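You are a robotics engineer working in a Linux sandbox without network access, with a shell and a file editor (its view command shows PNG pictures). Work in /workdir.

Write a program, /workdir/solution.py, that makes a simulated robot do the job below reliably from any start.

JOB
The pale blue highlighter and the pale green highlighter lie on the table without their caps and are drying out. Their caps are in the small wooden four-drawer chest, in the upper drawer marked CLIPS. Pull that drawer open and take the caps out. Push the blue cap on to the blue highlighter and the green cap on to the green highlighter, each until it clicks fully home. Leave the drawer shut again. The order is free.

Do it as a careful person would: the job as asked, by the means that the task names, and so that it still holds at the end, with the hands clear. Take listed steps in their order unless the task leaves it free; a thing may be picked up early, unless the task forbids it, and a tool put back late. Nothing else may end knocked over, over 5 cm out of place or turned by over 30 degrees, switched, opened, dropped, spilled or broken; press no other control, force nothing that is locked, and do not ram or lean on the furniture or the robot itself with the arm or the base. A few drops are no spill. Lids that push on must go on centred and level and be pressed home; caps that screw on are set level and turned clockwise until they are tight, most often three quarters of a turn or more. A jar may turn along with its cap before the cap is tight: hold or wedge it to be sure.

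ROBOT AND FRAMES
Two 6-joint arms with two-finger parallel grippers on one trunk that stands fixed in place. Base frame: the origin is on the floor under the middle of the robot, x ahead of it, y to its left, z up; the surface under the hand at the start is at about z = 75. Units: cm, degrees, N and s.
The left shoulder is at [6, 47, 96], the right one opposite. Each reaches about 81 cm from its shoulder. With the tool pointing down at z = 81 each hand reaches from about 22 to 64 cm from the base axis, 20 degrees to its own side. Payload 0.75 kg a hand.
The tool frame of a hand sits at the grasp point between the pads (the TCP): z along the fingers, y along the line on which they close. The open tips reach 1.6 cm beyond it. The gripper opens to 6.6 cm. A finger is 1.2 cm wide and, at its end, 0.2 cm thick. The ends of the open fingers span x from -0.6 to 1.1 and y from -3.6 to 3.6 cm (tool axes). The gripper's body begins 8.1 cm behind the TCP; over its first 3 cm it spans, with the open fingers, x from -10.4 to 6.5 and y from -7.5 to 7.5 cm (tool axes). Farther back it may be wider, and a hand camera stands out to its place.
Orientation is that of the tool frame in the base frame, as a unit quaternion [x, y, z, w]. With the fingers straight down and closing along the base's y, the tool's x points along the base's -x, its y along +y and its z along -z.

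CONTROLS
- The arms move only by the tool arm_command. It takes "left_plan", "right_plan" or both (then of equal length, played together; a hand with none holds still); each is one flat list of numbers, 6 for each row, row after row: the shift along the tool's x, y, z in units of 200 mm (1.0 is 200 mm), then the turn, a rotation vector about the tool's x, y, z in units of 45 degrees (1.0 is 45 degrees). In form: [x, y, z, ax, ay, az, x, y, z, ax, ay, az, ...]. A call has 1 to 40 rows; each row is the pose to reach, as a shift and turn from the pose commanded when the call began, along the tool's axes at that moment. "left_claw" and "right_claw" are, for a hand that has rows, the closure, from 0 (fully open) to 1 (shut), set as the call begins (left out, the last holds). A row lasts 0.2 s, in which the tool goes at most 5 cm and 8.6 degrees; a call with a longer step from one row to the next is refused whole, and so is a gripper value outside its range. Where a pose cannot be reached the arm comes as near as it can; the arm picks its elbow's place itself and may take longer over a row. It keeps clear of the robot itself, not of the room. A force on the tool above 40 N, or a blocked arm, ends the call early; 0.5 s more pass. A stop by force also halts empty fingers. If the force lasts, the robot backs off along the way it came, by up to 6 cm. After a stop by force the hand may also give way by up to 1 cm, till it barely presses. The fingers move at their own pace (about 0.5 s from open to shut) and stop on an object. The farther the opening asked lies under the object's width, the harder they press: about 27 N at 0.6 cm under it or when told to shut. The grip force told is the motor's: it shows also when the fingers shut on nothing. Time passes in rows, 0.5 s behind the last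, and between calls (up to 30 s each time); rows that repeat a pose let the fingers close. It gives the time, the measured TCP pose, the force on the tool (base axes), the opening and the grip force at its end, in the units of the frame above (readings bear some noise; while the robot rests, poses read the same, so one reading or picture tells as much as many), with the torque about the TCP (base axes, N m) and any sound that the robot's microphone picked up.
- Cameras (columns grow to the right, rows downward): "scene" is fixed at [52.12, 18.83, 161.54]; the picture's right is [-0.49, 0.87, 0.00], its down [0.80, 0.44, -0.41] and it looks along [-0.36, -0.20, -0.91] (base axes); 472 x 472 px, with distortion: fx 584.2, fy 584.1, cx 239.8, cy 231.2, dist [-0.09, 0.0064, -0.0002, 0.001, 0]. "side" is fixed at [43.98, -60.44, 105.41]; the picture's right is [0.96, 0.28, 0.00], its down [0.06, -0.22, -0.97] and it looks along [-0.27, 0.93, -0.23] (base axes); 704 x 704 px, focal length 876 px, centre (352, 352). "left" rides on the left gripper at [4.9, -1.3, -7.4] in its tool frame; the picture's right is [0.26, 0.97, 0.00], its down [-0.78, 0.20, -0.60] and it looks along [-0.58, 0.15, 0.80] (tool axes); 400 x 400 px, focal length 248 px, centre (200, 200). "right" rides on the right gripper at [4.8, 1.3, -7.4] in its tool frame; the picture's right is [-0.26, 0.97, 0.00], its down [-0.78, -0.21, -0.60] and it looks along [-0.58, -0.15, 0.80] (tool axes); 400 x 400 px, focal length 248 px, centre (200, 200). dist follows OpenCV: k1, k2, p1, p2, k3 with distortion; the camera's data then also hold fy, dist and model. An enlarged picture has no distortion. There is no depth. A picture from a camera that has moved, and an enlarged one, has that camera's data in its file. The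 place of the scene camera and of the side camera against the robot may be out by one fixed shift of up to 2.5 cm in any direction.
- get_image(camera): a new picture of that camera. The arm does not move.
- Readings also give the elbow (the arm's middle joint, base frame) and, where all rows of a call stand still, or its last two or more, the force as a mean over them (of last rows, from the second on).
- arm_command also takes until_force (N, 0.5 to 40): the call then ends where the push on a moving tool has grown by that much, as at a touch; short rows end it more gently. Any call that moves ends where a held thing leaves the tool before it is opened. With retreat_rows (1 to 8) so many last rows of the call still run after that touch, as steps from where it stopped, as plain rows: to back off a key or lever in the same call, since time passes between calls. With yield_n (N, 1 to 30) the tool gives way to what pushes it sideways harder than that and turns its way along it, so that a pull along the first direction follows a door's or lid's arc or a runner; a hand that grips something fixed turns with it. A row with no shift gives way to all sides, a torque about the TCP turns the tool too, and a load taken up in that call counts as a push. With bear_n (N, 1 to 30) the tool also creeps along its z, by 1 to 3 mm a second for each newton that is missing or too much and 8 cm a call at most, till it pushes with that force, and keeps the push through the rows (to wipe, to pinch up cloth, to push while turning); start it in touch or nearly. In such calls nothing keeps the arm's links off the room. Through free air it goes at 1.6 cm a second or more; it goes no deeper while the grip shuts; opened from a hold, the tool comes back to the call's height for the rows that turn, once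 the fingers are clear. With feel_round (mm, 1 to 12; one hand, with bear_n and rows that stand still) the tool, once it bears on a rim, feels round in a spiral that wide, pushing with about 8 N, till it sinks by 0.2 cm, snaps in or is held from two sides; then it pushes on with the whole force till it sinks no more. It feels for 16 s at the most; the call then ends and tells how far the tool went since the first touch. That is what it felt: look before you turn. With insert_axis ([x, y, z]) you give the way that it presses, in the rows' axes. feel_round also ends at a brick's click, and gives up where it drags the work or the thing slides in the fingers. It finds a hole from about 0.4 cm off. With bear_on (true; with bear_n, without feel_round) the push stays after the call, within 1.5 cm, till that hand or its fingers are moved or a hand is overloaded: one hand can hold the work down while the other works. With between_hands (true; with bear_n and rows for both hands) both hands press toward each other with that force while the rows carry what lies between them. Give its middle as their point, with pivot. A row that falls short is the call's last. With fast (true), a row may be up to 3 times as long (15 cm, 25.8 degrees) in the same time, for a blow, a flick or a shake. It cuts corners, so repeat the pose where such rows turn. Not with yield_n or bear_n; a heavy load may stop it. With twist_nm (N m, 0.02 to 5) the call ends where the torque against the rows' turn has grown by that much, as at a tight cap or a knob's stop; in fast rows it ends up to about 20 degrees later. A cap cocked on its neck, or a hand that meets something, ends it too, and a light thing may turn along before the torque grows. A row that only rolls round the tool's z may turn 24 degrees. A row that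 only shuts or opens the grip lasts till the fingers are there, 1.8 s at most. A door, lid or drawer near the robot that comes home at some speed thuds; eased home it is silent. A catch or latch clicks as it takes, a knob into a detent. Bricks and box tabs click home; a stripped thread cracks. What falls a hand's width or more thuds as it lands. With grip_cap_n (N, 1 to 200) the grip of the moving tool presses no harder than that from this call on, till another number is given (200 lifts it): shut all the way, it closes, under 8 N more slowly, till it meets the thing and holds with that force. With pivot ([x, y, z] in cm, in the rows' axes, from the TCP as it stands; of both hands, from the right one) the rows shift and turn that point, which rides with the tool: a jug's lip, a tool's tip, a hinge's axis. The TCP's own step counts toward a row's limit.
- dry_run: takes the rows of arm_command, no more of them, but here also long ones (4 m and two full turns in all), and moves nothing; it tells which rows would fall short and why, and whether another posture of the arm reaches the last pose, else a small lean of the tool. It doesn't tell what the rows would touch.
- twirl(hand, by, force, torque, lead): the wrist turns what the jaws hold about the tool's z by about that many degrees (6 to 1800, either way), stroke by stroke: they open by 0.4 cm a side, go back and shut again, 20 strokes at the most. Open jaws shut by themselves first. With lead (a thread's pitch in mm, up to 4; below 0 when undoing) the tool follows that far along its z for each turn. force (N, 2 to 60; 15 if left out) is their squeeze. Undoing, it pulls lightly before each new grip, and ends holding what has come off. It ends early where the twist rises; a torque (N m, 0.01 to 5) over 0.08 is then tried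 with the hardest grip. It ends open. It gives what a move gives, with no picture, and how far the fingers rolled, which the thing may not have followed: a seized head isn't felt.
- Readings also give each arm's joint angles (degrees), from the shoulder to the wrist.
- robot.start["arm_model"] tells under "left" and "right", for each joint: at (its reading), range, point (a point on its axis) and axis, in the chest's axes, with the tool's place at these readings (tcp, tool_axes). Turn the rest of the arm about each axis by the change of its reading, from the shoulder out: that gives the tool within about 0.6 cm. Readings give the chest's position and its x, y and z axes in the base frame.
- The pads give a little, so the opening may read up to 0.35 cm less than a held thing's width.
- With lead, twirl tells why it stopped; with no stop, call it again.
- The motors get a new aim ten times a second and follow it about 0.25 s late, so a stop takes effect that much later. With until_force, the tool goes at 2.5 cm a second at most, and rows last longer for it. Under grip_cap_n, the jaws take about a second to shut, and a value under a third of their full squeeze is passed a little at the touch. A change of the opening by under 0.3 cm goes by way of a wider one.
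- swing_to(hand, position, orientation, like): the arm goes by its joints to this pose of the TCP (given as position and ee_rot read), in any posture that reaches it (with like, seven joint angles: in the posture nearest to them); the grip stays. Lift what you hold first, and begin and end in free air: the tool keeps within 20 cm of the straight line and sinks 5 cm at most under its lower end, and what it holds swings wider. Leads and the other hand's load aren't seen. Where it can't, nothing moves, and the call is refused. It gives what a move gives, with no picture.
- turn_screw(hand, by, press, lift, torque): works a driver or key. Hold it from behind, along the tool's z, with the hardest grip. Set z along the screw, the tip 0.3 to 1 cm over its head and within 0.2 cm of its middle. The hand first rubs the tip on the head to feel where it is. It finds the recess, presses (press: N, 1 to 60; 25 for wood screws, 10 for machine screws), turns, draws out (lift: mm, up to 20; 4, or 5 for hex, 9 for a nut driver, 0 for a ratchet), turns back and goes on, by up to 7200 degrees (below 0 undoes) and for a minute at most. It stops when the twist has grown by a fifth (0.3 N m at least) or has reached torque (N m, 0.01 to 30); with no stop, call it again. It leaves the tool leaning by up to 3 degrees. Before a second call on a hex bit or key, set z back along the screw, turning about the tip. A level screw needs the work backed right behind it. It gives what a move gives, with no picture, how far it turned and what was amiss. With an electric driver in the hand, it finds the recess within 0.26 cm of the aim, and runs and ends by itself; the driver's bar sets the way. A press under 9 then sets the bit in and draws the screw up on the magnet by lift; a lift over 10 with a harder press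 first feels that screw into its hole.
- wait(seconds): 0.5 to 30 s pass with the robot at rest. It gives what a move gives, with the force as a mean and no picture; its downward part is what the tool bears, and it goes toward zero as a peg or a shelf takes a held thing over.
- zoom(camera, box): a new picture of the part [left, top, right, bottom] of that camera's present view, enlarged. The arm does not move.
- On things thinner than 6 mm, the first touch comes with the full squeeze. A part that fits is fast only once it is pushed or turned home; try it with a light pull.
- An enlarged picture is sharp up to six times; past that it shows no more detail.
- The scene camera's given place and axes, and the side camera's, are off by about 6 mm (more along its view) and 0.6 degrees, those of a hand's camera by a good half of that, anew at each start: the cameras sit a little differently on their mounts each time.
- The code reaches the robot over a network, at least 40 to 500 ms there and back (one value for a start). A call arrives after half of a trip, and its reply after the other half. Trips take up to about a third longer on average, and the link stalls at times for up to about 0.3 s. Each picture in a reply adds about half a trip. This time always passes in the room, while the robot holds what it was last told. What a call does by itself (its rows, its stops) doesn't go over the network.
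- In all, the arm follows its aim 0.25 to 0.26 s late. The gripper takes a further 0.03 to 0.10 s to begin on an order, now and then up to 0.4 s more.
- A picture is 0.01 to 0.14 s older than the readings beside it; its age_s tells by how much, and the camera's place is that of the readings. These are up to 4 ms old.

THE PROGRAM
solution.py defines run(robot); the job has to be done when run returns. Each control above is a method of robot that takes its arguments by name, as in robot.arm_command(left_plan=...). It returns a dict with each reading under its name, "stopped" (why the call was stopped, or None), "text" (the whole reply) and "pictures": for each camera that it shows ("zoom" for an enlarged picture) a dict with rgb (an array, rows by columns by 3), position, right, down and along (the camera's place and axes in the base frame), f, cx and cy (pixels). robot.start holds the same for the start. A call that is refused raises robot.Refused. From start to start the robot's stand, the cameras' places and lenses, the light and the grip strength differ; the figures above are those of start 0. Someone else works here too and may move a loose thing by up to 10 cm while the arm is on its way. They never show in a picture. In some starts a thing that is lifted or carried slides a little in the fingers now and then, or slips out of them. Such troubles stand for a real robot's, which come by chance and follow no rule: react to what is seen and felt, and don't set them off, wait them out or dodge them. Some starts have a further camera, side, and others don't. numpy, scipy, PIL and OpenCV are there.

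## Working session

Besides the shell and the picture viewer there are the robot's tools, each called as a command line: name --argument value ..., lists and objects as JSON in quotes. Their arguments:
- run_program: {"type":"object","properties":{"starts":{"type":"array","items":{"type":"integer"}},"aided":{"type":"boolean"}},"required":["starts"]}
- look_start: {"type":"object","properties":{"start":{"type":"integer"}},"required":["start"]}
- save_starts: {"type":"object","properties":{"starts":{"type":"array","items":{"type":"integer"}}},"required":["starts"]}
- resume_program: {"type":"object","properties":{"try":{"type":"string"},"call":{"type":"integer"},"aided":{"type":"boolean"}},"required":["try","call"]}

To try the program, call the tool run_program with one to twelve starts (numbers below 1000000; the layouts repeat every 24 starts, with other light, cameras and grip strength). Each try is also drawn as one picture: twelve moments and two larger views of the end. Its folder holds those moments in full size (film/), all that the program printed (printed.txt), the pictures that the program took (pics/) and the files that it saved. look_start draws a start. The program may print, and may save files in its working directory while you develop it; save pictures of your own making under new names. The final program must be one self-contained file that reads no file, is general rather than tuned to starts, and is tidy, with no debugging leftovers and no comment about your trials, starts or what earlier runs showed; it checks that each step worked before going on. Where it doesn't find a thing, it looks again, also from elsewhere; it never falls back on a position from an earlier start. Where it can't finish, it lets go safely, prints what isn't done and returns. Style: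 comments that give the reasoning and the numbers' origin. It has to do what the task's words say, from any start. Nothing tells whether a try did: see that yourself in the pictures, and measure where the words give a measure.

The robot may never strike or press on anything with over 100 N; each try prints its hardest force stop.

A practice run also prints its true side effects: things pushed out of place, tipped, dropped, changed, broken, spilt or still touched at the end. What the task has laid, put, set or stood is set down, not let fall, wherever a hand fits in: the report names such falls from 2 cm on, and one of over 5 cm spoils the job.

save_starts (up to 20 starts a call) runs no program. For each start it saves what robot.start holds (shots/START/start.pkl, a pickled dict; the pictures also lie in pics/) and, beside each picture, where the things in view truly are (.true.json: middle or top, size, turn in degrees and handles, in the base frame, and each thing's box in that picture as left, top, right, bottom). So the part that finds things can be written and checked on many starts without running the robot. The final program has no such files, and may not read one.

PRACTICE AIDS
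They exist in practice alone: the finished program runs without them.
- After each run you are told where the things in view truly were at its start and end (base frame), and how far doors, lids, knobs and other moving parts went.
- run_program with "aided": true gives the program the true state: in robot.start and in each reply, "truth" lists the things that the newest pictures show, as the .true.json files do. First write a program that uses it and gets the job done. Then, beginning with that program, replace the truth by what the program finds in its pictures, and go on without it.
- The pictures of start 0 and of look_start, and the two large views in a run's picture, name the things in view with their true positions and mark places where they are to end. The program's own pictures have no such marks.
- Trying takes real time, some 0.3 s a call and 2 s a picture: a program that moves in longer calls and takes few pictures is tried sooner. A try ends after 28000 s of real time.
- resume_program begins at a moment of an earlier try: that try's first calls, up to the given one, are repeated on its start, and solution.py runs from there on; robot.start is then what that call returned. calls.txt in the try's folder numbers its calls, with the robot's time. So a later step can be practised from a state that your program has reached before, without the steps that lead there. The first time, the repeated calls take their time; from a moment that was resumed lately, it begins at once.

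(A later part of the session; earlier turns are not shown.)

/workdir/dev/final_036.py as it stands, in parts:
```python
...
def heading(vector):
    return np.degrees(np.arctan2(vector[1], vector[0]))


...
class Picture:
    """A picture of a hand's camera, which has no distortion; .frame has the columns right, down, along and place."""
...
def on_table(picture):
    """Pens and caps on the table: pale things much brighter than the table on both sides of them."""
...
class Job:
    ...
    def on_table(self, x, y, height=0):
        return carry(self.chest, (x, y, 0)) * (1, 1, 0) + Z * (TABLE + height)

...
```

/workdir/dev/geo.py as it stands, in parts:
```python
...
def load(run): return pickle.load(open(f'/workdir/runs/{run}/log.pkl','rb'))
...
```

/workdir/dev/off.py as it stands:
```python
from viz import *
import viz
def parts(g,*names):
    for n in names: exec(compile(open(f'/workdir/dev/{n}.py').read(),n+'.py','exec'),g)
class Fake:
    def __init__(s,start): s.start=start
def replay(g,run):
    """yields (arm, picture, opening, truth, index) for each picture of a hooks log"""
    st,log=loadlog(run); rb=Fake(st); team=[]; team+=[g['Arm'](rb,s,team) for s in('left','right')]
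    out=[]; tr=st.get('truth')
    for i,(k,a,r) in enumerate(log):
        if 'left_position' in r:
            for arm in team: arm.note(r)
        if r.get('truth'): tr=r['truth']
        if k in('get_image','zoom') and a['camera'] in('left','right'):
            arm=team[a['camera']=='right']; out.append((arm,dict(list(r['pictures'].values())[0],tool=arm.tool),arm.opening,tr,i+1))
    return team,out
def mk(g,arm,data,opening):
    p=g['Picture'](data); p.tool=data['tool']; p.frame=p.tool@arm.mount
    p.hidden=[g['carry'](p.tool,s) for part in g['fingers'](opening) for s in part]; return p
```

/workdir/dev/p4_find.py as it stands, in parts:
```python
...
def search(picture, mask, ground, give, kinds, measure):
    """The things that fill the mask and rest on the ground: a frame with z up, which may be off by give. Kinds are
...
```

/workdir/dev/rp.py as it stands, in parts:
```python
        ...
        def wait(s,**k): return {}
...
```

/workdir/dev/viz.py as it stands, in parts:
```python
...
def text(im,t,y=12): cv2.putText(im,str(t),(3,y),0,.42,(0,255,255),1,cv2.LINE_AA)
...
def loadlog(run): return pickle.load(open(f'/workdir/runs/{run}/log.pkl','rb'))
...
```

View /workdir/runs/045_start1020/film.png

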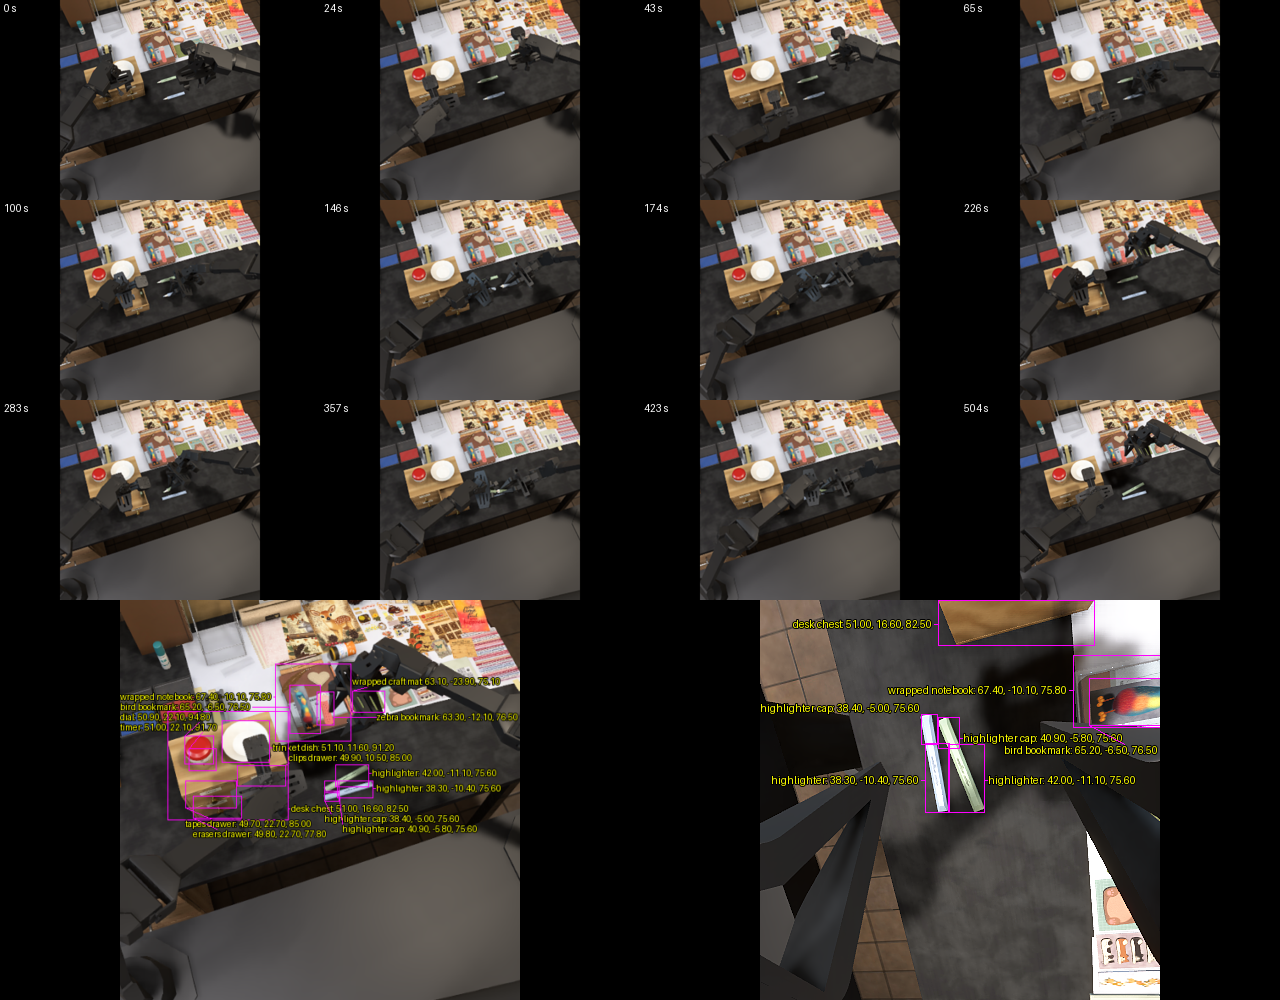

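```bash
cd /workdir; ls runs/045_start1020 runs/045_start1020/film; ls runs/045_start1020/pics | grep png | tr '\n' ' '; cut -c1-170 runs/045_start1020/calls.txt | sed -n 150,260p; cat dev/rp.py | head -70
```

```text
runs/045_start1020:
calls.txt
film
film.png
pics
printed.txt
solution.py

runs/045_start1020/film:
00_0s.png
01_24s.png
02_43s.png
03_65s.png
04_100s.png
05_146s.png
06_174s.png
07_226s.png
08_283s.png
09_357s.png
10_423s.png
11_504s.png
000_left.png 000_right.png 000_scene.png 000_side.png 004_right.png 008_right.png 013_left.png 016_left.png 020_left.png 023_left.png 024_left.png 025_zoom.png 027_zoom.png 030_left.png 034_left.png 037_left.png 041_left.png 051_left.png 055_right.png 059_right.png 060_zoom.png 064_zoom.png 067_zoom.png 071_zoom.png 075_zoom.png 079_left.png 080_zoom.png 081_zoom.png 085_zoom.png 088_zoom.png 092_zoom.png 096_zoom.png 100_zoom.png 107_zoom.png 108_zoom.png 109_zoom.png 113_zoom.png 114_zoom.png 117_zoom.png 118_zoom.png 122_zoom.png 123_zoom.png 128_zoom.png 129_zoom.png 133_zoom.png 134_zoom.png 139_zoom.png 140_zoom.png 143_zoom.png 144_zoom.png 148_zoom.png 149_zoom.png 157_zoom.png 158_zoom.png 168_zoom.png 181_right.png 185_right.png 188_right.png 189_zoom.png 192_zoom.png 199_right.png 202_right.png 203_zoom.png 207_zoom.png 210_zoom.png 213_zoom.png 216_zoom.png 219_zoom.png 222_zoom.png 227_zoom.png 231_left.png 232_zoom.png 233_zoom.png 236_zoom.png 239_zoom.png 242_zoom.png 246_zoom.png 250_zoom.png 256_zoom.png 257_zoom.png 258_zoom.png 262_zoom.png 263_zoom.png 266_zoom.png 267_zoom.png 270_zoom.png 271_zoom.png 275_zoom.png 276_zoom.png 279_zoom.png 280_zoom.png 283_zoom.png 284_zoom.png 285_zoom.png 286_zoom.png 287_zoom.png 288_zoom.png 294_zoom.png 295_zoom.png 296_zoom.png 297_zoom.png 298_zoom.png 299_zoom.png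 302_zoom.png 303_zoom.png 304_zoom.png 305_zoom.png 306_zoom.png 308_zoom.png 311_zoom.png 312_zoom.png 313_zoom.png 314_zoom.png 315_zoom.png 316_zoom.png 326_zoom.png 327_zoom.png 328_zoom.png 329_zoom.png 330_zoom.png 331_zoom.png 340_zoom.png 352_right.png 355_left.png 358_left.png 361_left.png 364_left.png 373_left.png 150 214.0 s arm_command
151 214.7 s arm_command
152 216.5 s arm_command
153 218.3 s arm_command
154 220.3 s arm_command
155 221.4 s wait
156 221.5 s get_image
157 225.9 s arm_command
158 226.9 s wait
159 227.0 s get_image
160 231.9 s arm_command
161 232.9 s wait
162 233.0 s get_image
163 234.2 s zoom
164 236.0 s arm_command
165 237.1 s wait
166 237.2 s zoom
167 239.2 s arm_command
168 240.0 s swing_to
169 240.8 s swing_to
170 242.6 s arm_command
171 243.7 s wait
172 243.8 s get_image
173 249.1 s arm_command
174 250.2 s wait
175 250.2 s get_image
176 251.7 s zoom
177 253.5 s arm_command
178 254.6 s wait
179 254.7 s zoom
180 256.3 s arm_command
181 257.4 s wait
182 257.5 s zoom
183 258.5 s arm_command
184 259.6 s wait
185 259.7 s zoom
186 261.2 s arm_command
187 262.3 s wait
188 262.3 s zoom
189 263.4 s arm_command
190 264.5 s wait
191 264.6 s zoom
192 265.6 s arm_command
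193 266.7 s wait
194 266.8 s zoom
195 268.7 s arm_command
196 270.1 s arm_command
197 271.1 s wait
198 271.2 s zoom
199 283.2 s arm_command
200 284.3 s wait
201 284.3 s get_image
202 284.6 s zoom
203 285.8 s zoom
204 288.5 s arm_command
205 289.6 s wait
206 289.7 s zoom
207 292.1 s arm_command
208 293.1 s wait
209 293.2 s zoom
210 294.9 s arm_command
211 296.0 s wait
212 296.1 s zoom
213 297.6 s arm_command
214 298.7 s wait
215 298.8 s zoom
216 300.7 s arm_command
217 303.1 s arm_command
218 304.1 s wait
219 304.2 s zoom
220 308.3 s arm_command
221 309.7 s arm_command
222 316.9 s arm_command
223 318.0 s wait
224 318.1 s zoom
225 318.9 s zoom
226 321.4 s zoom
227 336.1 s arm_command
228 337.2 s wait
229 337.3 s zoom
230 337.4 s zoom
231 346.0 s arm_command
232 347.0 s wait
233 347.1 s zoom
234 347.2 s zoom
235 352.1 s arm_command
236 353.1 s wait
237 353.2 s zoom
238 353.4 s zoom
239 357.2 s arm_command
240 358.3 s wait
241 358.3 s zoom
242 358.5 s zoom
243 362.2 s arm_command
244 363.3 s wait
245 363.4 s zoom
246 363.5 s zoom
247 367.0 s arm_command
248 368.1 s wait
249 368.1 s zoom
250 368.2 s zoom
251 370.6 s zoom
252 371.4 s zoom
253 373.9 s zoom
254 374.1 s zoom
255 378.7 s arm_command
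256 379.7 s arm_command
257 380.9 s arm_command
258 381.9 s wait
259 382.0 s zoom
260 382.1 s zoom
"""replays a hooks log: pictures are served in order, arm readings follow"""
from off import *
import os,shutil
def setup(G,run,*extra):
    parts(G,'p0_geom','p1_fit','p2_shapes','p3_arm','p4_find','p5_plan','p6_task',*extra); G.setdefault('run',None); parts(G,'hooks')
    st,log=loadlog(run); st=st if 'left' in st.get('pictures',{}) else loadlog('039_'+run.split('_')[1])[0]; os.makedirs('/tmp/rp',exist_ok=True); os.chdir('/tmp/rp'); shutil.rmtree('dbg',ignore_errors=True)
    class Rb:
        start=st; n=0
        def seek(s,n):
            for k,a,r in log[:n-1]:
                if 'left_position' in r:
                    for arm in j.team: arm.note(r)
            s.n=n-1
            f=f'/workdir/runs/{run}/state.pkl'
            if os.path.exists(f):
                S=pickle.load(open(f,'rb')); t=S[min(k for k in S if k>=n)]
                for a,m in zip(j.team,t['mounts']): a.mount=m
                j.held={a:([G['PEN'],G['CAP'],G['CAPPED']][t['held'][a.side][0]],t['held'][a.side][1]) for a in j.team if a.side in t['held']}
                j.bridge,j.twist,j.chest,j.out=t['bridge'],t['twist'],t['chest'],t['out']
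        def _pic(s,camera,**kw):
            while not(log[s.n][0] in('zoom','get_image') and log[s.n][1]['camera']==camera): s.n+=1
            r=log[s.n][2]; s.n+=1
            if r.get('truth'): G['TRUTH']['now']=r['truth']
            d=list(r['pictures'].values())[0]; return {'pictures':{'zoom':d,camera:d}}
        zoom=get_image=_pic
        def wait(s,**k): return {}
    rb=Rb(); j=G['Job'](rb); G['dbg']=lambda *a: print(rb.n,' '.join(' '.join(map(str,a)).split()))
    return j,rb,log
```

```bash
cd /workdir && cat dev/mont.py | head -30; python3 - <<'EOF'
from PIL import Image, ImageDraw
import json
d='runs/045_start1020/pics/'
names=['055_right','181_right','185_right','188_right','189_zoom','192_zoom','199_right','202_right','203_zoom','222_zoom','340_zoom','352_right']
W=400
M=Image.new('RGB',(W*4,W*3))
for i,n in enumerate(names):
    im=Image.open(d+n+'.png').convert('RGB').resize((W,W))
    ImageDraw.Draw(im).text((4,4),n,fill=(255,255,0))
    M.paste(im,(W*(i%4),W*(i//4)))
    try:
        j=json.load(open(d+n+'.json')); print(n,[round(v,1) for v in j['position']],[round(v,2) for v in j['along']])
    except Exception as e: print(n,e)
M.save('pics/m.png')
EOF
```

```text
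import sys,glob
from PIL import Image,ImageDraw
def mont(files,out,cols=4,size=400):
    rows=(len(files)+cols-1)//cols
    W=Image.new('RGB',(min(cols,len(files))*size,rows*size))
    for i,f in enumerate(files):
        im=Image.open(f).convert('RGB'); im.thumbnail((size,size)) if max(im.size)>size else None
        if max(im.size)<size:
            s=size/max(im.size); im=im.resize((int(im.size[0]*s),int(im.size[1]*s)),Image.BICUBIC)
        ImageDraw.Draw(im).text((2,2),f.split('/')[-1][:-4],fill=(255,255,0))
        W.paste(im,((i%cols)*size,(i//cols)*size))
    W.save(out)
if __name__=='__main__':
    cols,size=int(sys.argv[1]),int(sys.argv[2])
    mont(sys.argv[3:],'/workdir/pics/m.png',cols,size)
055_right [47.5, -7.7, 107.3] [-0.16, -0.18, -0.97]
181_right [39.0, -14.2, 107.4] [-0.15, -0.19, -0.97]
185_right [46.6, -7.5, 107.1] [-0.15, -0.19, -0.97]
188_right [50.1, -10.3, 94.0] [-0.16, -0.09, -0.98]
189_zoom [50.1, -10.3, 94.0] [-0.16, -0.09, -0.98]
192_zoom [49.7, -9.4, 90.4] [-0.16, -0.09, -0.98]
199_right [46.7, -7.4, 106.1] [-0.17, -0.2, -0.97]
202_right [45.2, -10.4, 92.5] [-0.32, -0.16, -0.93]
203_zoom [45.2, -10.5, 92.5] [-0.32, -0.16, -0.93]
222_zoom [44.3, -8.0, 84.9] [-0.3, -0.15, -0.94]
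340_zoom [43.8, -9.1, 87.7] [-0.27, -0.15, -0.95]
352_right [46.6, -7.3, 107.3] [-0.15, -0.19, -0.97]
```

View /workdir/pics/m.png

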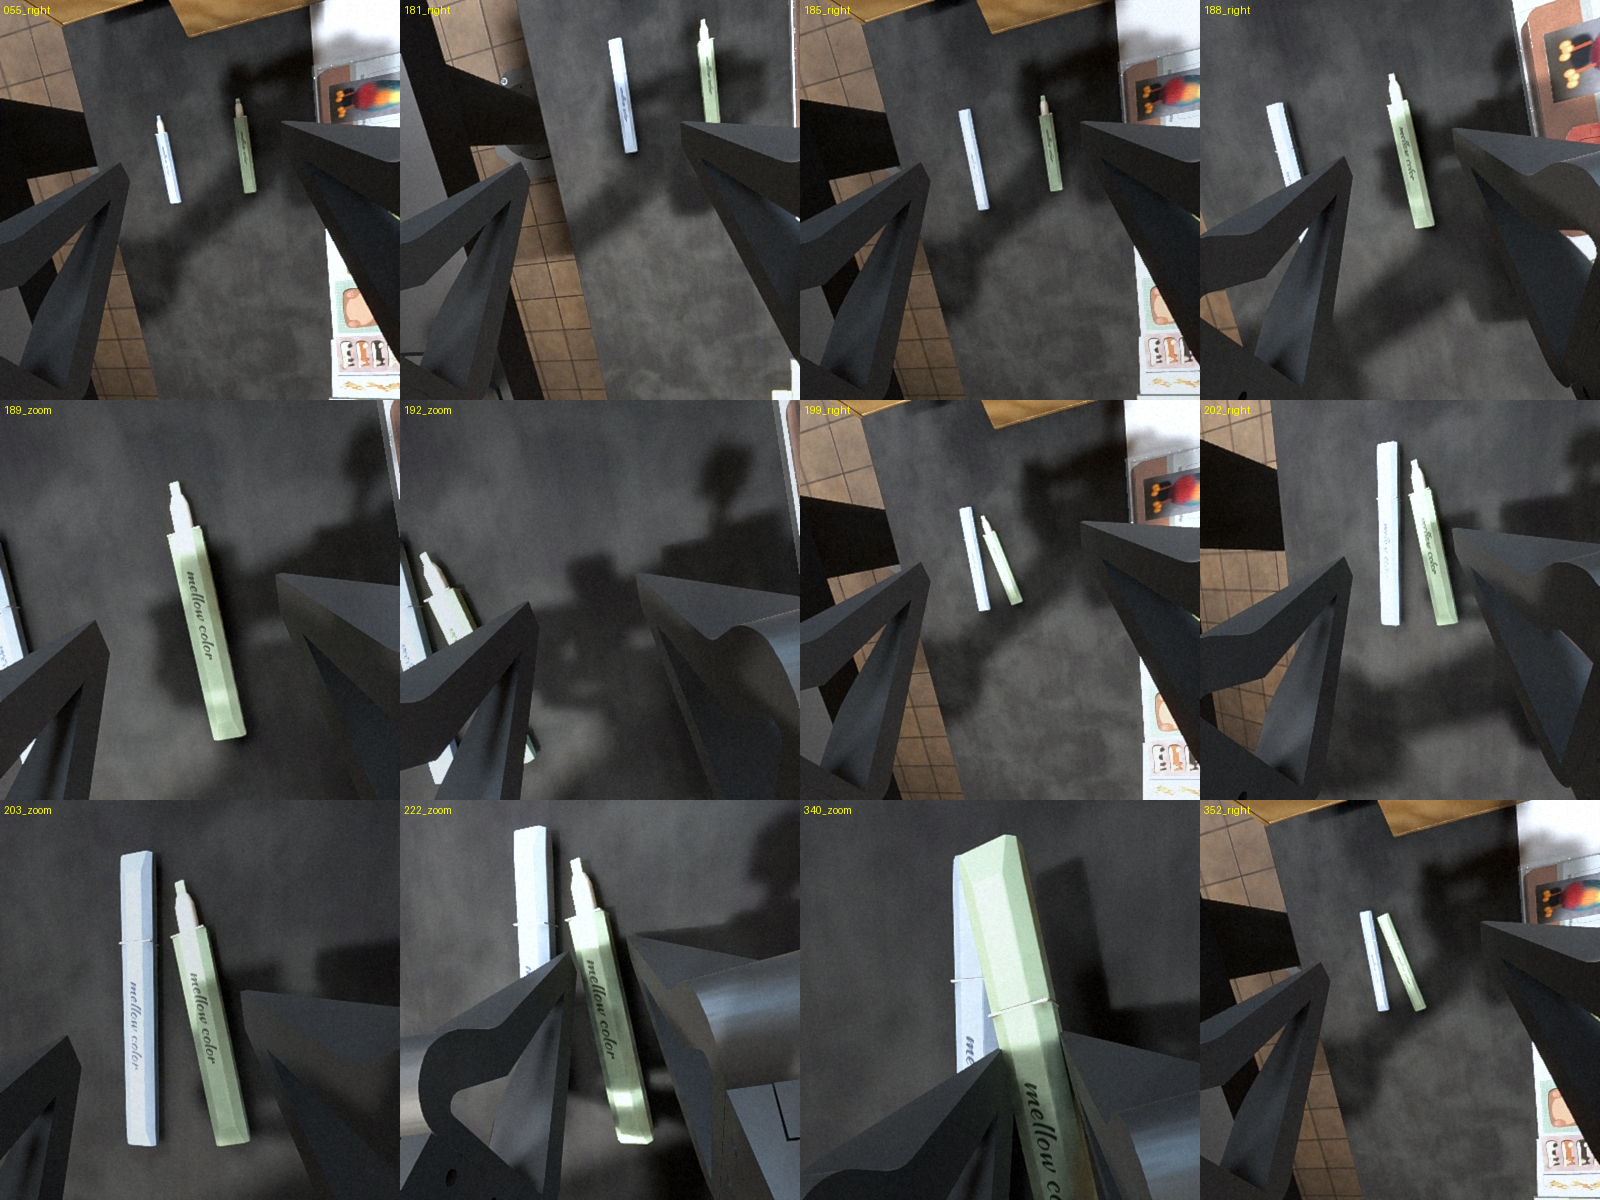

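```bash
cd /workdir && for f in $(grep -l "no longer" runs/0[2-4]*_start*/printed.txt); do echo "$f: $(grep -m1 'TROUBLE it.*no longer' $f | cut -c1-260)"; done | head -70; cat dev/laid.py; ls runs/036_start1000
```

```text
runs/020_start0/printed.txt: 
runs/020_start3/printed.txt: 
runs/021_start1/printed.txt: 
runs/022_start10/printed.txt: 
runs/025_start13/printed.txt: 
runs/025_start14/printed.txt: 
runs/025_start17/printed.txt: 
runs/026_start19/printed.txt: 
runs/027_start0/printed.txt: 
runs/027_start1/printed.txt: 
runs/027_start2/printed.txt: 
runs/028_start13/printed.txt: 
runs/028_start2/printed.txt: 
runs/028_start3/printed.txt: 
runs/029_start3/printed.txt: 
runs/029_start4/printed.txt: 
runs/030_start100/printed.txt: 
runs/030_start102/printed.txt: 
runs/030_start103/printed.txt: 
runs/031_start112/printed.txt: 
runs/031_start115/printed.txt: 
runs/031_start119/printed.txt: 
runs/032_start112/printed.txt: 
runs/032_start129/printed.txt: 
runs/032_start131/printed.txt: 
runs/032_start132/printed.txt: 
runs/032_start133/printed.txt: 
runs/033_start129/printed.txt: 
runs/036_start1000/printed.txt: 
runs/036_start1003/printed.txt: 
runs/036_start1005/printed.txt: 
runs/036_start1007/printed.txt: 
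runs/036_start1008/printed.txt: 
runs/037_start203/printed.txt: 
runs/037_start208/printed.txt: 
runs/038_start210/printed.txt: 
runs/038_start211/printed.txt: 
runs/038_start212/printed.txt: 
runs/038_start217/printed.txt: 
runs/038_start218/printed.txt: 
runs/039_start210/printed.txt: 
runs/039_start215/printed.txt: 
runs/039_start220/printed.txt: 
runs/039_start221/printed.txt: 
runs/039_start222/printed.txt: 
runs/043_start222/printed.txt: 
runs/045_start1018/printed.txt: 
runs/045_start1020/printed.txt: 
# crops of both laid pens out of the program's own last look at each
import sys,glob,json,re,numpy as np,cv2
sys.path.insert(0,'/workdir/dev')
import importlib.util
sp=importlib.util.spec_from_file_location('S','/workdir/dev/final_036.py'); S=importlib.util.module_from_spec(sp); sp.loader.exec_module(S)
rows=[]
for d in sorted(glob.glob(f'/workdir/runs/{sys.argv[1]}_start*')):
    fs=sorted(glob.glob(d+'/pics/*_right.png'))[3:]
    got={}
    for f in fs:
        j=json.load(open(f[:-3]+'json')); j['rgb']=cv2.imread(f)[...,::-1]; p=S.Picture(j)
        if p.frame[2,3]<100: continue
        for t in S.on_table(p):
            if t.shape is S.CAPPED and t.share>.8:
                c='blue' if t.tint>-0.07 else 'green'
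                a=t.frame[:3,2]*np.sign(t.frame[1,2]); b=np.cross(S.Z,a)
                u,v=np.meshgrid(np.linspace(-7.5,7.5,480),np.linspace(-1.3,1.3,82))
                im=p.resample(p.rgb,t.middle+u[...,None]*a+v[...,None]*b)
                got[c]=np.clip(im*200/np.percentile(im,95),0,255).astype(np.uint8)[...,::-1]
    r=np.ascontiguousarray(np.hstack([got.get(c,np.zeros((82,480,3),np.uint8)) for c in('blue','green')]))
    cv2.putText(r,d.split('start')[1],(2,12),0,.45,(0,255,255),1); rows.append(r)
cv2.imwrite('/workdir/pics/m.png',np.vstack(rows))
calls.txt
film
film.png
pics
printed.txt
solution.py
```

```bash
cd /workdir && for f in $(grep -l "no longer" runs/0[2-4]*_start*/printed.txt); do n=$(grep -c TROUBLE $f); [ $n -gt 0 ] && echo "$f: $(grep -m1 'TROUBLE.*no longer' $f | cut -c1-200)"; done | head -50; ls runs/037_start203; grep -n "TROUBLE" runs/037_start203/*.txt | cut -c1-250 | head; cat dev/s.sh; cat dev/d.sh
```

```text
calls.txt
dbg
dbg.txt
film
film.png
log.pkl
pics
printed.txt
solution.py
state.pkl
runs/037_start203/dbg.txt:24:[57 t=78] TROUBLE it is no longer where it was seen [[33.1, -9.5, 75.6, -14.0, 90], [38.0, -9.4, 75.6, -90.0, 90], [30.0, 10.3, 85.0, -90.0, 0], [30.1, 6.3, 85.0, -89.0, 0]]
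#!/bin/bash
# short account of each start of a run
for d in /workdir/runs/$1_*; do echo "== $(basename $d) $(tail -1 $d/calls.txt)"; grep -h "TROUBLE\|STOP\|SOUND\|Error\|laid" $d/dbg.txt | sed 's/  */ /g' | cut -c1-${2:-230}; done
#!/bin/bash
# usage: d.sh run [first line] [last line] [width]
sed -n "${2:-1},${3:-9999}p" /workdir/runs/$1/dbg.txt | sed 's/np.float64//g; s/np.float32//g; s/np.int64//g; s/  */ /g; s/\(TROUBLE[^[]*\)\[\[.*/\1/' | cut -c1-${4:-170}
```

```bash
cd /workdir && cat > dev/t100.py <<'EOF'
# where the pens lay in each overview picture of unaided runs (as the arm reads it)
import sys,glob,json,numpy as np,cv2
import importlib.util
sp=importlib.util.spec_from_file_location('S','/workdir/dev/final_036.py'); S=importlib.util.module_from_spec(sp); sp.loader.exec_module(S)
for d in sys.argv[1:]:
    print(d)
    for f in sorted(glob.glob('/workdir/runs/'+d+'/pics/*_right.png'))[3:]:
        j=json.load(open(f[:-3]+'json')); j['rgb']=cv2.imread(f)[...,::-1]; p=S.Picture(j)
        if p.frame[2,3]<100: continue
        print('  ',f[-13:],[('B' if t.tint>-0.07 else 'G', 'capped' if t.shape is S.CAPPED else 'pen', np.round(t.frame[:2,3],1).tolist(), round(S.heading(t.frame[:3,2]))) for t in S.on_table(p) if t.shape is not S.CAP and t.share>.8])
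EOF
python3 dev/t100.py 036_start1000 036_start1003 036_start1005 036_start1007 036_start1008 045_start1018 045_start1020
```

```text
036_start1000
   056_right.png [('G', 'pen', [37.6, -7.1], 90), ('B', 'pen', [27.9, -7.0], 89)]
   179_right.png [('B', 'capped', [28.0, -8.5], 87)]
   183_right.png [('B', 'capped', [28.1, -8.1], 87), ('G', 'pen', [37.7, -7.1], 89)]
   197_right.png [('B', 'capped', [28.1, -8.1], 87), ('B', 'pen', [37.6, -14.1], 89)]
   308_right.png [('G', 'capped', [38.0, -15.0], 89)]
036_start1003
   054_right.png [('G', 'pen', [42.7, -5.3], 90), ('B', 'pen', [32.5, -5.4], 90)]
   070_right.png [('G', 'pen', [42.7, -5.4], 90), ('B', 'pen', [26.7, -13.5], 89)]
   074_right.png [('B', 'pen', [26.7, -13.3], 89)]
   187_right.png [('B', 'capped', [27.1, -14.5], 89), ('G', 'pen', [42.9, -5.3], 90)]
   191_right.png [('B', 'capped', [26.9, -20.1], -89), ('G', 'pen', [42.7, -5.4], 90)]
   295_right.png [('G', 'capped', [42.7, -6.7], 90)]
036_start1005
   054_right.png [('G', 'pen', [38.2, -5.5], 90), ('B', 'pen', [28.4, -5.5], 90)]
   074_right.png [('B', 'pen', [31.3, 2.3], 91)]
   221_right.png [('B', 'capped', [31.4, 1.3], 89)]
   224_right.png [('B', 'pen', [31.3, -4.3], -91), ('G', 'pen', [38.2, -5.5], 90)]
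   339_right.png [('B', 'capped', [31.4, 1.2], 89), ('G', 'capped', [38.5, -6.7], 90)]
036_start1007
   056_right.png [('B', 'pen', [33.6, -11.3], 92), ('G', 'pen', [43.3, -10.8], 93)]
   072_right.png [('G', 'pen', [43.2, -10.8], 93), ('B', 'pen', [35.8, -3.6], 93)]
   201_right.png [('B', 'capped', [36.1, -4.7], 92), ('G', 'pen', [43.2, -10.9], 93)]
   204_right.png [('B', 'pen', [36.3, -10.5], -89), ('G', 'pen', [43.2, -10.9], 93)]
   337_right.png [('G', 'capped', [43.5, -12.5], 92), ('B', 'capped', [36.0, -5.1], 92)]
036_start1008
   056_right.png [('B', 'pen', [33.6, -2.1], 91), ('G', 'pen', [43.5, -1.9], 91)]
   076_right.png [('G', 'pen', [43.4, -1.8], 91), ('B', 'pen', [29.5, 4.7], 92)]
   080_right.png [('B', 'pen', [29.7, 5.1], 93)]
   199_right.png [('B', 'capped', [30.0, 3.8], 91)]
   203_right.png [('B', 'capped', [29.7, 3.4], 91), ('G', 'pen', [43.3, -1.9], 92)]
   360_right.png [('G', 'capped', [43.7, -8.5], -90), ('B', 'capped', [29.6, 3.4], 91)]
045_start1018
   053_right.png [('B', 'pen', [31.7, -1.1], 89), ('G', 'pen', [41.7, -1.2], 89)]
   069_right.png [('G', 'pen', [41.8, -1.2], 89)]
   073_right.png [('B', 'pen', [28.4, 0.0], 62)]
   116_right.png [('G', 'pen', [41.7, -1.2], 89)]
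   119_right.png []
   123_right.png [('G', 'pen', [41.6, -1.4], 89), ('B', 'pen', [27.2, 1.4], 93)]
   284_right.png [('B', 'capped', [27.1, -0.1], 93), ('G', 'pen', [41.6, -1.5], 89)]
   287_right.png [('G', 'pen', [41.7, -1.2], 89)]
   400_right.png [('G', 'capped', [41.7, -2.5], 89), ('B', 'capped', [26.2, 1.8], 95)]
045_start1020
   055_right.png [('G', 'pen', [49.4, -4.8], 87), ('B', 'pen', [39.5, -4.3], 87)]
   181_right.png [('B', 'capped', [40.0, -6.3], 86)]
   185_right.png [('B', 'capped', [39.8, -5.3], 86), ('G', 'pen', [49.4, -4.8], 87)]
   199_right.png [('B', 'capped', [39.7, -5.4], 86), ('G', 'pen', [42.1, -5.4], 99)]
   352_right.png [('G', 'capped', [42.6, -6.3], 99), ('B', 'capped', [39.8, -5.3], 86)]
```

```bash
cd /workdir/dev && cat off.py | head -30; cat > t101.py <<'EOF'
from off import *
import glob,os,re
for d in sorted(glob.glob('/workdir/runs/0[2-4]*_start*')):
    if not os.path.exists(d+'/dbg.txt') or not os.path.exists(d+'/log.pkl'): continue
    txt=open(d+'/dbg.txt').read()
    m=re.search(r'\[(\d+) t=\d+\] TROUBLE it (is )?no longer',txt)
    if not m: continue
    n=int(m.group(1))
    try: st,log=loadlog(os.path.basename(d))
    except Exception as e: print(d,e); continue
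    seq=[]
    for i,(k,a,r) in enumerate(log[:n+12]):
        if i<n-25: continue
        T=r.get('truth') or []
        ps=[(tuple(np.round(t['centre'],1)),t['yaw']) for t in T if t['name']=='highlighter' ] if T and 'name' in T[0] else None
        if ps is None and T: print(T[0]); raise SystemExit
        if ps: seq.append((i+1,r.get('time'),sorted(ps)))
    print(os.path.basename(d),n)
    last=None
    for i,t,ps in seq:
        s=str([(list(map(float,p)),y) for p,y in ps])
        if s!=last: print('    ',i,s)
        last=s
EOF
python3 t101.py 2>&1 | head -150
```

```text
from viz import *
import viz
def parts(g,*names):
    for n in names: exec(compile(open(f'/workdir/dev/{n}.py').read(),n+'.py','exec'),g)
class Fake:
    def __init__(s,start): s.start=start
def replay(g,run):
    """yields (arm, picture, opening, truth, index) for each picture of a hooks log"""
    st,log=loadlog(run); rb=Fake(st); team=[]; team+=[g['Arm'](rb,s,team) for s in('left','right')]
    out=[]; tr=st.get('truth')
    for i,(k,a,r) in enumerate(log):
        if 'left_position' in r:
            for arm in team: arm.note(r)
        if r.get('truth'): tr=r['truth']
        if k in('get_image','zoom') and a['camera'] in('left','right'):
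            arm=team[a['camera']=='right']; out.append((arm,dict(list(r['pictures'].values())[0],tool=arm.tool),arm.opening,tr,i+1))
    return team,out
def mk(g,arm,data,opening):
    p=g['Picture'](data); p.tool=data['tool']; p.frame=p.tool@arm.mount
    p.hidden=[g['carry'](p.tool,s) for part in g['fingers'](opening) for s in part]; return p
020_start0 85
     61 [([33.0, -4.3, 75.6], -90.0), ([43.0, -4.3, 75.6], -90.0)]
     82 [([33.6, 3.5, 75.6], -27.0), ([43.0, -4.3, 75.6], -90.0)]
     83 [([33.7, 3.8, 75.6], -83.0), ([43.0, -4.3, 75.6], -90.0)]
020_start3 187
     163 [([33.2, -14.1, 75.6], -1.0), ([43.0, -14.4, 75.6], -90.0)]
     184 [([33.2, -14.1, 75.6], -1.0), ([44.7, -19.3, 75.6], -19.0)]
021_start1 55
     31 [([28.0, -9.4, 75.6], -90.0), ([38.0, -9.4, 75.6], -90.0)]
     52 [([23.2, -7.2, 75.6], -168.0), ([38.0, -9.4, 75.6], -90.0)]
022_start10 55
     31 [([33.0, -4.4, 75.6], -90.0), ([43.0, -4.4, 75.6], -90.0)]
     52 [([38.6, -7.8, 75.6], -152.0), ([43.0, -4.4, 75.6], -90.0)]
025_start13 52
     28 [([33.0, -14.4, 75.6], -90.0), ([43.0, -14.4, 75.6], -90.0)]
     49 [([37.6, -10.4, 75.6], -1.0), ([43.0, -14.4, 75.6], -90.0)]
     50 [([40.4, -8.0, 75.6], -16.0), ([43.0, -14.4, 75.6], -90.0)]
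025_start14 154
     130 [([33.2, -9.4, 79.2], 148.0), ([43.0, -9.4, 75.6], -90.0)]
     131 [([33.2, -9.3, 79.2], 151.0), ([43.0, -9.4, 75.6], -90.0)]
     133 [([33.1, -9.3, 77.5], -153.0), ([43.0, -9.4, 75.6], -90.0)]
     134 [([33.1, -9.4, 76.9], -154.0), ([43.0, -9.4, 75.6], -90.0)]
     135 [([33.1, -9.5, 76.2], -154.0), ([43.0, -9.4, 75.6], -90.0)]
     136 [([33.1, -9.4, 75.7], -152.0), ([43.0, -9.4, 75.6], -90.0)]
     137 [([33.2, -9.3, 75.6], -175.0), ([43.0, -9.4, 75.6], -90.0)]
     138 [([33.2, -9.2, 75.6], -175.0), ([43.0, -9.4, 75.6], -90.0)]
     139 [([33.2, -9.2, 75.6], 179.0), ([43.0, -9.4, 75.6], -90.0)]
     140 [([33.3, -9.2, 75.6], -1.0), ([43.0, -9.4, 75.6], -90.0)]
     151 [([33.3, -9.2, 75.6], -1.0), ([44.8, -14.3, 75.6], -22.0)]
025_start17 52
     28 [([38.0, -9.4, 75.6], -90.0), ([48.0, -9.4, 75.6], -90.0)]
     49 [([42.3, -13.2, 75.6], -17.0), ([48.0, -9.4, 75.6], -90.0)]
026_start19 154
     130 [([33.1, -9.5, 79.0], 21.0), ([43.0, -9.3, 75.6], -90.0)]
     131 [([33.1, -9.4, 79.0], 21.0), ([43.0, -9.3, 75.6], -90.0)]
     133 [([33.3, -9.0, 77.5], -95.0), ([43.0, -9.3, 75.6], -90.0)]
     134 [([33.3, -9.1, 77.0], -95.0), ([43.0, -9.3, 75.6], -90.0)]
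     135 [([33.2, -9.1, 76.3], -94.0), ([43.0, -9.3, 75.6], -90.0)]
     136 [([33.2, -9.1, 75.8], -93.0), ([43.0, -9.3, 75.6], -90.0)]
     137 [([33.2, -9.0, 75.6], -5.0), ([43.0, -9.3, 75.6], -90.0)]
     138 [([33.3, -8.8, 75.6], 1.0), ([43.0, -9.3, 75.6], -90.0)]
     139 [([33.4, -8.8, 75.6], 14.0), ([43.0, -9.3, 75.6], -90.0)]
     140 [([33.4, -8.8, 75.6], -1.0), ([43.0, -9.3, 75.6], -90.0)]
     151 [([33.4, -8.8, 75.6], -1.0), ([42.4, -9.9, 75.6], -14.0)]
     152 [([33.4, -8.8, 75.6], -1.0), ([37.0, -15.7, 75.6], -155.0)]
027_start0 339
     315 [([32.5, -4.6, 78.2], 42.0), ([43.0, -4.3, 75.6], -90.0)]
     317 [([32.7, -4.2, 77.3], -105.0), ([43.0, -4.3, 75.6], -90.0)]
     318 [([32.8, -4.0, 77.3], -118.0), ([43.0, -4.3, 75.6], -90.0)]
     319 [([32.9, -3.8, 77.3], -120.0), ([43.0, -4.3, 75.6], -90.0)]
     320 [([32.9, -3.7, 77.2], -121.0), ([43.0, -4.3, 75.6], -90.0)]
     321 [([32.9, -3.7, 77.1], -121.0), ([43.0, -4.3, 75.6], -90.0)]
     322 [([32.9, -3.8, 75.6], -1.0), ([43.0, -4.3, 75.6], -90.0)]
     336 [([32.9, -3.8, 75.6], -1.0), ([44.4, 0.5, 75.6], -20.0)]
027_start1 52
     28 [([28.0, -9.4, 75.6], -90.0), ([38.0, -9.4, 75.6], -90.0)]
     49 [([31.4, -4.4, 75.6], -1.0), ([38.0, -9.4, 75.6], -90.0)]
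     50 [([31.5, -4.3, 75.6], -46.0), ([38.0, -9.4, 75.6], -90.0)]
027_start2 122
     98 [([34.4, -6.6, 85.7], -69.0), ([48.0, -9.3, 75.6], -90.0)]
     102 [([34.4, -6.7, 85.7], -69.0), ([48.0, -9.3, 75.6], -90.0)]
     107 [([34.4, -6.7, 85.6], -69.0), ([48.0, -9.3, 75.6], -90.0)]
     111 [([34.4, -6.7, 85.5], -69.0), ([48.0, -9.3, 75.6], -90.0)]
     114 [([40.1, -34.6, 92.4], 93.0), ([48.0, -9.3, 75.6], -90.0)]
     115 [([40.2, -34.6, 92.5], 93.0), ([48.0, -9.3, 75.6], -90.0)]
     116 [([40.2, -34.6, 92.6], 93.0), ([48.0, -9.3, 75.6], -90.0)]
     119 [([40.2, -34.6, 92.7], 94.0), ([48.0, -9.3, 75.6], -90.0)]
     123 [([40.2, -34.6, 92.8], 94.0), ([48.0, -9.3, 75.6], -90.0)]
     125 [([40.2, -34.6, 92.7], 94.0), ([48.0, -9.3, 75.6], -90.0)]
     126 [([38.2, -9.6, 78.4], 149.0), ([48.0, -9.3, 75.6], -90.0)]
     127 [([38.2, -9.5, 78.4], 152.0), ([48.0, -9.3, 75.6], -90.0)]
     129 [([38.0, -9.6, 77.1], -172.0), ([48.0, -9.3, 75.6], -90.0)]
     130 [([38.0, -9.6, 76.4], -170.0), ([48.0, -9.3, 75.6], -90.0)]
     131 [([37.9, -9.6, 75.8], -168.0), ([48.0, -9.3, 75.6], -90.0)]
     132 [([38.0, -9.4, 75.6], -162.0), ([48.0, -9.3, 75.6], -90.0)]
     133 [([38.0, -9.3, 75.7], -162.0), ([48.0, -9.3, 75.6], -90.0)]
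     134 [([38.0, -9.3, 75.6], -164.0), ([48.0, -9.3, 75.6], -90.0)]
028_start3 53
     29 [([33.0, -14.4, 75.6], -90.0), ([43.0, -14.4, 75.6], -90.0)]
     50 [([30.7, -24.0, 75.6], -147.0), ([43.0, -14.4, 75.6], -90.0)]
029_start3 204
     180 [([32.8, -14.4, 75.6], -91.0), ([43.0, -14.4, 75.6], -90.0)]
029_start4 130
     106 [([32.2, -13.2, 86.4], -77.0), ([43.0, -9.4, 75.6], -90.0)]
     107 [([32.2, -13.2, 86.3], -77.0), ([43.0, -9.4, 75.6], -90.0)]
     108 [([34.7, -25.8, 98.4], 49.0), ([43.0, -9.4, 75.6], -90.0)]
     109 [([34.8, -25.8, 98.4], 50.0), ([43.0, -9.4, 75.6], -90.0)]
     111 [([33.1, -9.4, 78.6], 20.0), ([43.0, -9.4, 75.6], -90.0)]
     112 [([33.1, -9.4, 78.6], 19.0), ([43.0, -9.4, 75.6], -90.0)]
     114 [([32.7, -9.7, 77.3], -4.0), ([43.0, -9.4, 75.6], -90.0)]
     115 [([32.8, -9.8, 76.7], -5.0), ([43.0, -9.4, 75.6], -90.0)]
     116 [([32.8, -9.8, 76.0], -5.0), ([43.0, -9.4, 75.6], -90.0)]
     117 [([32.8, -9.7, 75.6], -2.0), ([43.0, -9.4, 75.6], -90.0)]
     118 [([32.9, -9.6, 75.6], 0.0), ([43.0, -9.4, 75.6], -90.0)]
     119 [([32.9, -9.6, 75.6], 3.0), ([43.0, -9.4, 75.6], -90.0)]
     120 [([32.9, -9.6, 75.6], -91.0), ([43.0, -9.4, 75.6], -90.0)]
030_start100 54
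     30 [([33.0, -9.4, 75.6], -90.0), ([43.0, -9.4, 75.6], -90.0)]
     51 [([31.6, -15.9, 75.6], -145.0), ([43.0, -9.4, 75.6], -90.0)]
030_start102 54
     30 [([28.0, -9.4, 75.6], -90.0), ([38.0, -9.4, 75.6], -90.0)]
     51 [([31.9, -4.7, 75.6], -1.0), ([38.0, -9.4, 75.6], -90.0)]
     52 [([33.7, -2.6, 75.6], -29.0), ([38.0, -9.4, 75.6], -90.0)]
030_start103 157
     133 [([37.9, -10.9, 79.0], 115.0), ([48.0, -9.3, 75.6], -90.0)]
     135 [([38.0, -10.8, 77.5], -146.0), ([48.0, -9.3, 75.6], -90.0)]
     136 [([37.9, -10.9, 76.8], -148.0), ([48.0, -9.3, 75.6], -90.0)]
     137 [([37.9, -10.9, 76.2], -148.0), ([48.0, -9.3, 75.6], -90.0)]
     138 [([37.9, -10.9, 75.8], -148.0), ([48.0, -9.3, 75.6], -90.0)]
     139 [([37.9, -10.9, 75.6], -180.0), ([48.0, -9.3, 75.6], -90.0)]
     140 [([38.1, -10.7, 75.6], 179.0), ([48.0, -9.3, 75.6], -90.0)]
     141 [([38.1, -10.6, 75.6], 177.0), ([48.0, -9.3, 75.6], -90.0)]
     142 [([38.1, -10.7, 75.6], -2.0), ([48.0, -9.3, 75.6], -90.0)]
     154 [([38.1, -10.7, 75.6], -2.0), ([40.6, -13.3, 75.6], -147.0)]
031_start112 54
     30 [([28.0, -9.3, 75.6], -90.0), ([38.0, -9.3, 75.6], -90.0)]
     51 [([22.1, -10.3, 75.6], 178.0), ([38.0, -9.3, 75.6], -90.0)]
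     52 [([21.0, -10.5, 75.6], -82.0), ([38.0, -9.3, 75.6], -90.0)]
031_start115 175
     151 [([32.9, -10.8, 79.3], 72.0), ([43.0, -9.3, 75.6], -90.0)]
     152 [([32.9, -10.7, 79.3], 72.0), ([43.0, -9.3, 75.6], -90.0)]
     154 [([33.0, -11.0, 77.2], -122.0), ([43.0, -9.3, 75.6], -90.0)]
     155 [([33.0, -11.1, 76.4], -115.0), ([43.0, -9.3, 75.6], -90.0)]
     156 [([32.9, -11.1, 75.8], -113.0), ([43.0, -9.3, 75.6], -90.0)]
     157 [([33.0, -11.0, 75.6], -172.0), ([43.0, -9.3, 75.6], -90.0)]
     158 [([33.1, -10.9, 75.6], -168.0), ([43.0, -9.3, 75.6], -90.0)]
     159 [([33.1, -10.9, 75.6], 33.0), ([43.0, -9.3, 75.6], -90.0)]
     160 [([33.1, -10.9, 75.6], 0.0), ([43.0, -9.3, 75.6], -90.0)]
     172 [([33.1, -10.9, 75.6], 0.0), ([46.3, -16.4, 75.6], -77.0)]
031_start119 168
     144 [([33.2, -15.7, 77.4], -56.0), ([43.0, -14.4, 75.6], -90.0)]
     145 [([33.2, -15.8, 76.8], -55.0), ([43.0, -14.4, 75.6], -90.0)]
     146 [([33.1, -15.9, 76.2], -43.0), ([43.0, -14.4, 75.6], -90.0)]
     147 [([33.1, -15.9, 75.7], -40.0), ([43.0, -14.4, 75.6], -90.0)]
     148 [([33.2, -15.8, 75.6], -1.0), ([43.0, -14.4, 75.6], -90.0)]
     149 [([33.2, -15.8, 75.6], 4.0), ([43.0, -14.4, 75.6], -90.0)]
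     150 [([33.2, -15.8, 75.6], -2.0), ([43.0, -14.4, 75.6], -90.0)]
     165 [([33.2, -15.8, 75.6], -2.0), ([37.2, -13.0, 75.6], -168.0)]
032_start112 167
     143 [([28.0, -10.7, 79.2], 143.0), ([38.0, -9.3, 75.6], -90.0)]
     144 [([28.0, -10.7, 79.2], 141.0), ([38.0, -9.3, 75.6], -90.0)]
     145 [([28.0, -10.7, 79.2], 140.0), ([38.0, -9.3, 75.6], -90.0)]
     146 [([27.8, -10.6, 77.5], -151.0), ([38.0, -9.3, 75.6], -90.0)]
     147 [([27.8, -10.8, 76.7], -159.0), ([38.0, -9.3, 75.6], -90.0)]
     148 [([27.8, -10.9, 76.1], -162.0), ([38.0, -9.3, 75.6], -90.0)]
     149 [([27.8, -10.9, 75.6], -174.0), ([38.0, -9.3, 75.6], -90.0)]
     150 [([27.9, -10.8, 75.6], -178.0), ([38.0, -9.3, 75.6], -90.0)]
     151 [([27.9, -10.7, 75.6], 176.0), ([38.0, -9.3, 75.6], -90.0)]
     152 [([27.9, -10.7, 75.6], -3.0), ([38.0, -9.3, 75.6], -90.0)]
     164 [([27.9, -10.7, 75.6], -3.0), ([40.8, -4.0, 75.6], -3.0)]
```

```bash
cd /workdir && cmp solution.py dev/cand_045.py && cat > solution.py <<'EOF'
def run(robot):
    robot.wait(seconds=1.0)
    reply = robot.get_image(camera="right")
    for thing in reply.get("truth", []):
        if "highlighter" in thing["name"]:
            print(thing)
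EOF
```

```text
(no output)
```

resume_program --try "045_start1020" --call 167 --aided true

```text
start 1020: the program ran to its end; ended at 241 s after 2 calls; force stops 0; side effects: none; picture: runs/046_start1020/film.png
truly, at the start (base frame, cm): clips drawer middle [49.7, 10.7, 85.0], slid to 0.03 (shut 0.0, open 11.0); highlighter middle [38.0, -9.3, 75.6], turned -90.0 degrees; highlighter middle [48.0, -9.3, 75.6], turned -90.0 degrees; dial middle [51.0, 22.2, 94.8], turned to 0.0 degrees (shut 0.0, open 355.0); trinket dish middle [51.0, 11.8, 91.2], turned -90.0 degrees; timer middle [51.0, 22.2, 91.7], turned -90.0 degrees; tapes drawer middle [49.7, 22.9, 85.0], slid to 0.04 (shut 0.0, open 11.0); desk chest middle [51.0, 16.7, 82.5], turned -90.0 degrees; badges drawer middle [49.8, 10.6, 77.8], slid to 0.0 (shut 0.0, open 11.0); erasers drawer middle [49.8, 22.8, 77.8], slid to 0.0 (shut 0.0, open 11.0); tape dispenser middle [71.0, 16.5, 78.6], turned -4.0 degrees; bird bookmark middle [65.2, -6.5, 76.5], turned -90.0 degrees; zebra bookmark middle [63.3, -12.1, 76.5], turned -90.0 degrees; rubber stamp middle [60.0, 49.0, 78.9], turned -90.0 degrees
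truly, at the end (base frame, cm): clips drawer middle [38.7, 10.7, 85.0], slid to 11.0 (shut 0.0, open 11.0); highlighter middle [38.3, -10.4, 75.6], turned -1.0 degrees; highlighter middle [41.4, -10.1, 75.6], turned -45.0 degrees; highlighter cap middle [39.9, 6.6, 85.0], turned -90.0 degrees; dial middle [50.9, 22.3, 94.8], turned to 0.0 degrees (shut 0.0, open 355.0); highlighter cap middle [38.4, -5.0, 75.6], turned -1.0 degrees; trinket dish middle [50.9, 11.8, 91.2], turned -90.0 degrees; timer middle [50.9, 22.3, 91.7], turned -90.0 degrees; zebra bookmark middle [63.3, -12.1, 76.5], turned -90.0 degrees; bird bookmark middle [65.2, -6.5, 76.5], turned -90.0 degrees; tapes drawer middle [49.7, 22.9, 85.0], slid to 0.04 (shut 0.0, open 11.0); wrapped craft mat middle [63.1, -23.9, 75.1], turned -91.0 degrees; wrapped notebook middle [67.4, -10.1, 75.8], turned -90.0 degrees; glitter pen middle [66.8, -19.2, 75.6], turned 180.0 degrees; desk chest middle [50.9, 16.8, 82.5], turned -90.0 degrees; pencil middle [69.2, -18.2, 75.4], turned -180.0 degrees
truly, parts that move: clips drawer slides from 0 (shut) to 110 (open) mm: 0.3 at the start, 0.3 to 110 on the way, 110 at the end; dial turns from 0 (shut) to 355 (open) degrees: 0 at the start, 0 to 0 on the way, 0 at the end; tapes drawer slides from 0 (shut) to 110 (open) mm: 0.4 at the start, 0.4 to 0.4 on the way, 0.4 at the end; badges drawer slides from 0 (shut) to 110 (open) mm: 0 at the start, 0 to 0 on the way, 0 at the end; erasers drawer slides from 0 (shut) to 110 (open) mm: 0 at the start, 0 to 0 on the way, 0 at the end
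{'name': 'highlighter', 'centre': [38.3, -10.4, 75.6], 'size': [1.2, 1.5, 11.3], 'yaw': -1.0, 'tilt': 90, 'foot_top_z': [75.0, 76.2]}
{'name': 'highlighter', 'centre': [41.4, -10.1, 75.6], 'size': [1.2, 1.5, 11.3], 'yaw': -45.0, 'tilt': 90, 'foot_top_z': [75.0, 76.2]}
{'name': 'highlighter cap', 'centre': [38.4, -5.0, 75.6], 'size': [1.2, 1.5, 3.6], 'yaw': -1.0, 'tilt': 90, 'foot_top_z': [75.0, 76.2]}
```

```bash
cd /workdir && cp dev/cand_045.py solution.py
```

```text
(no output)
```

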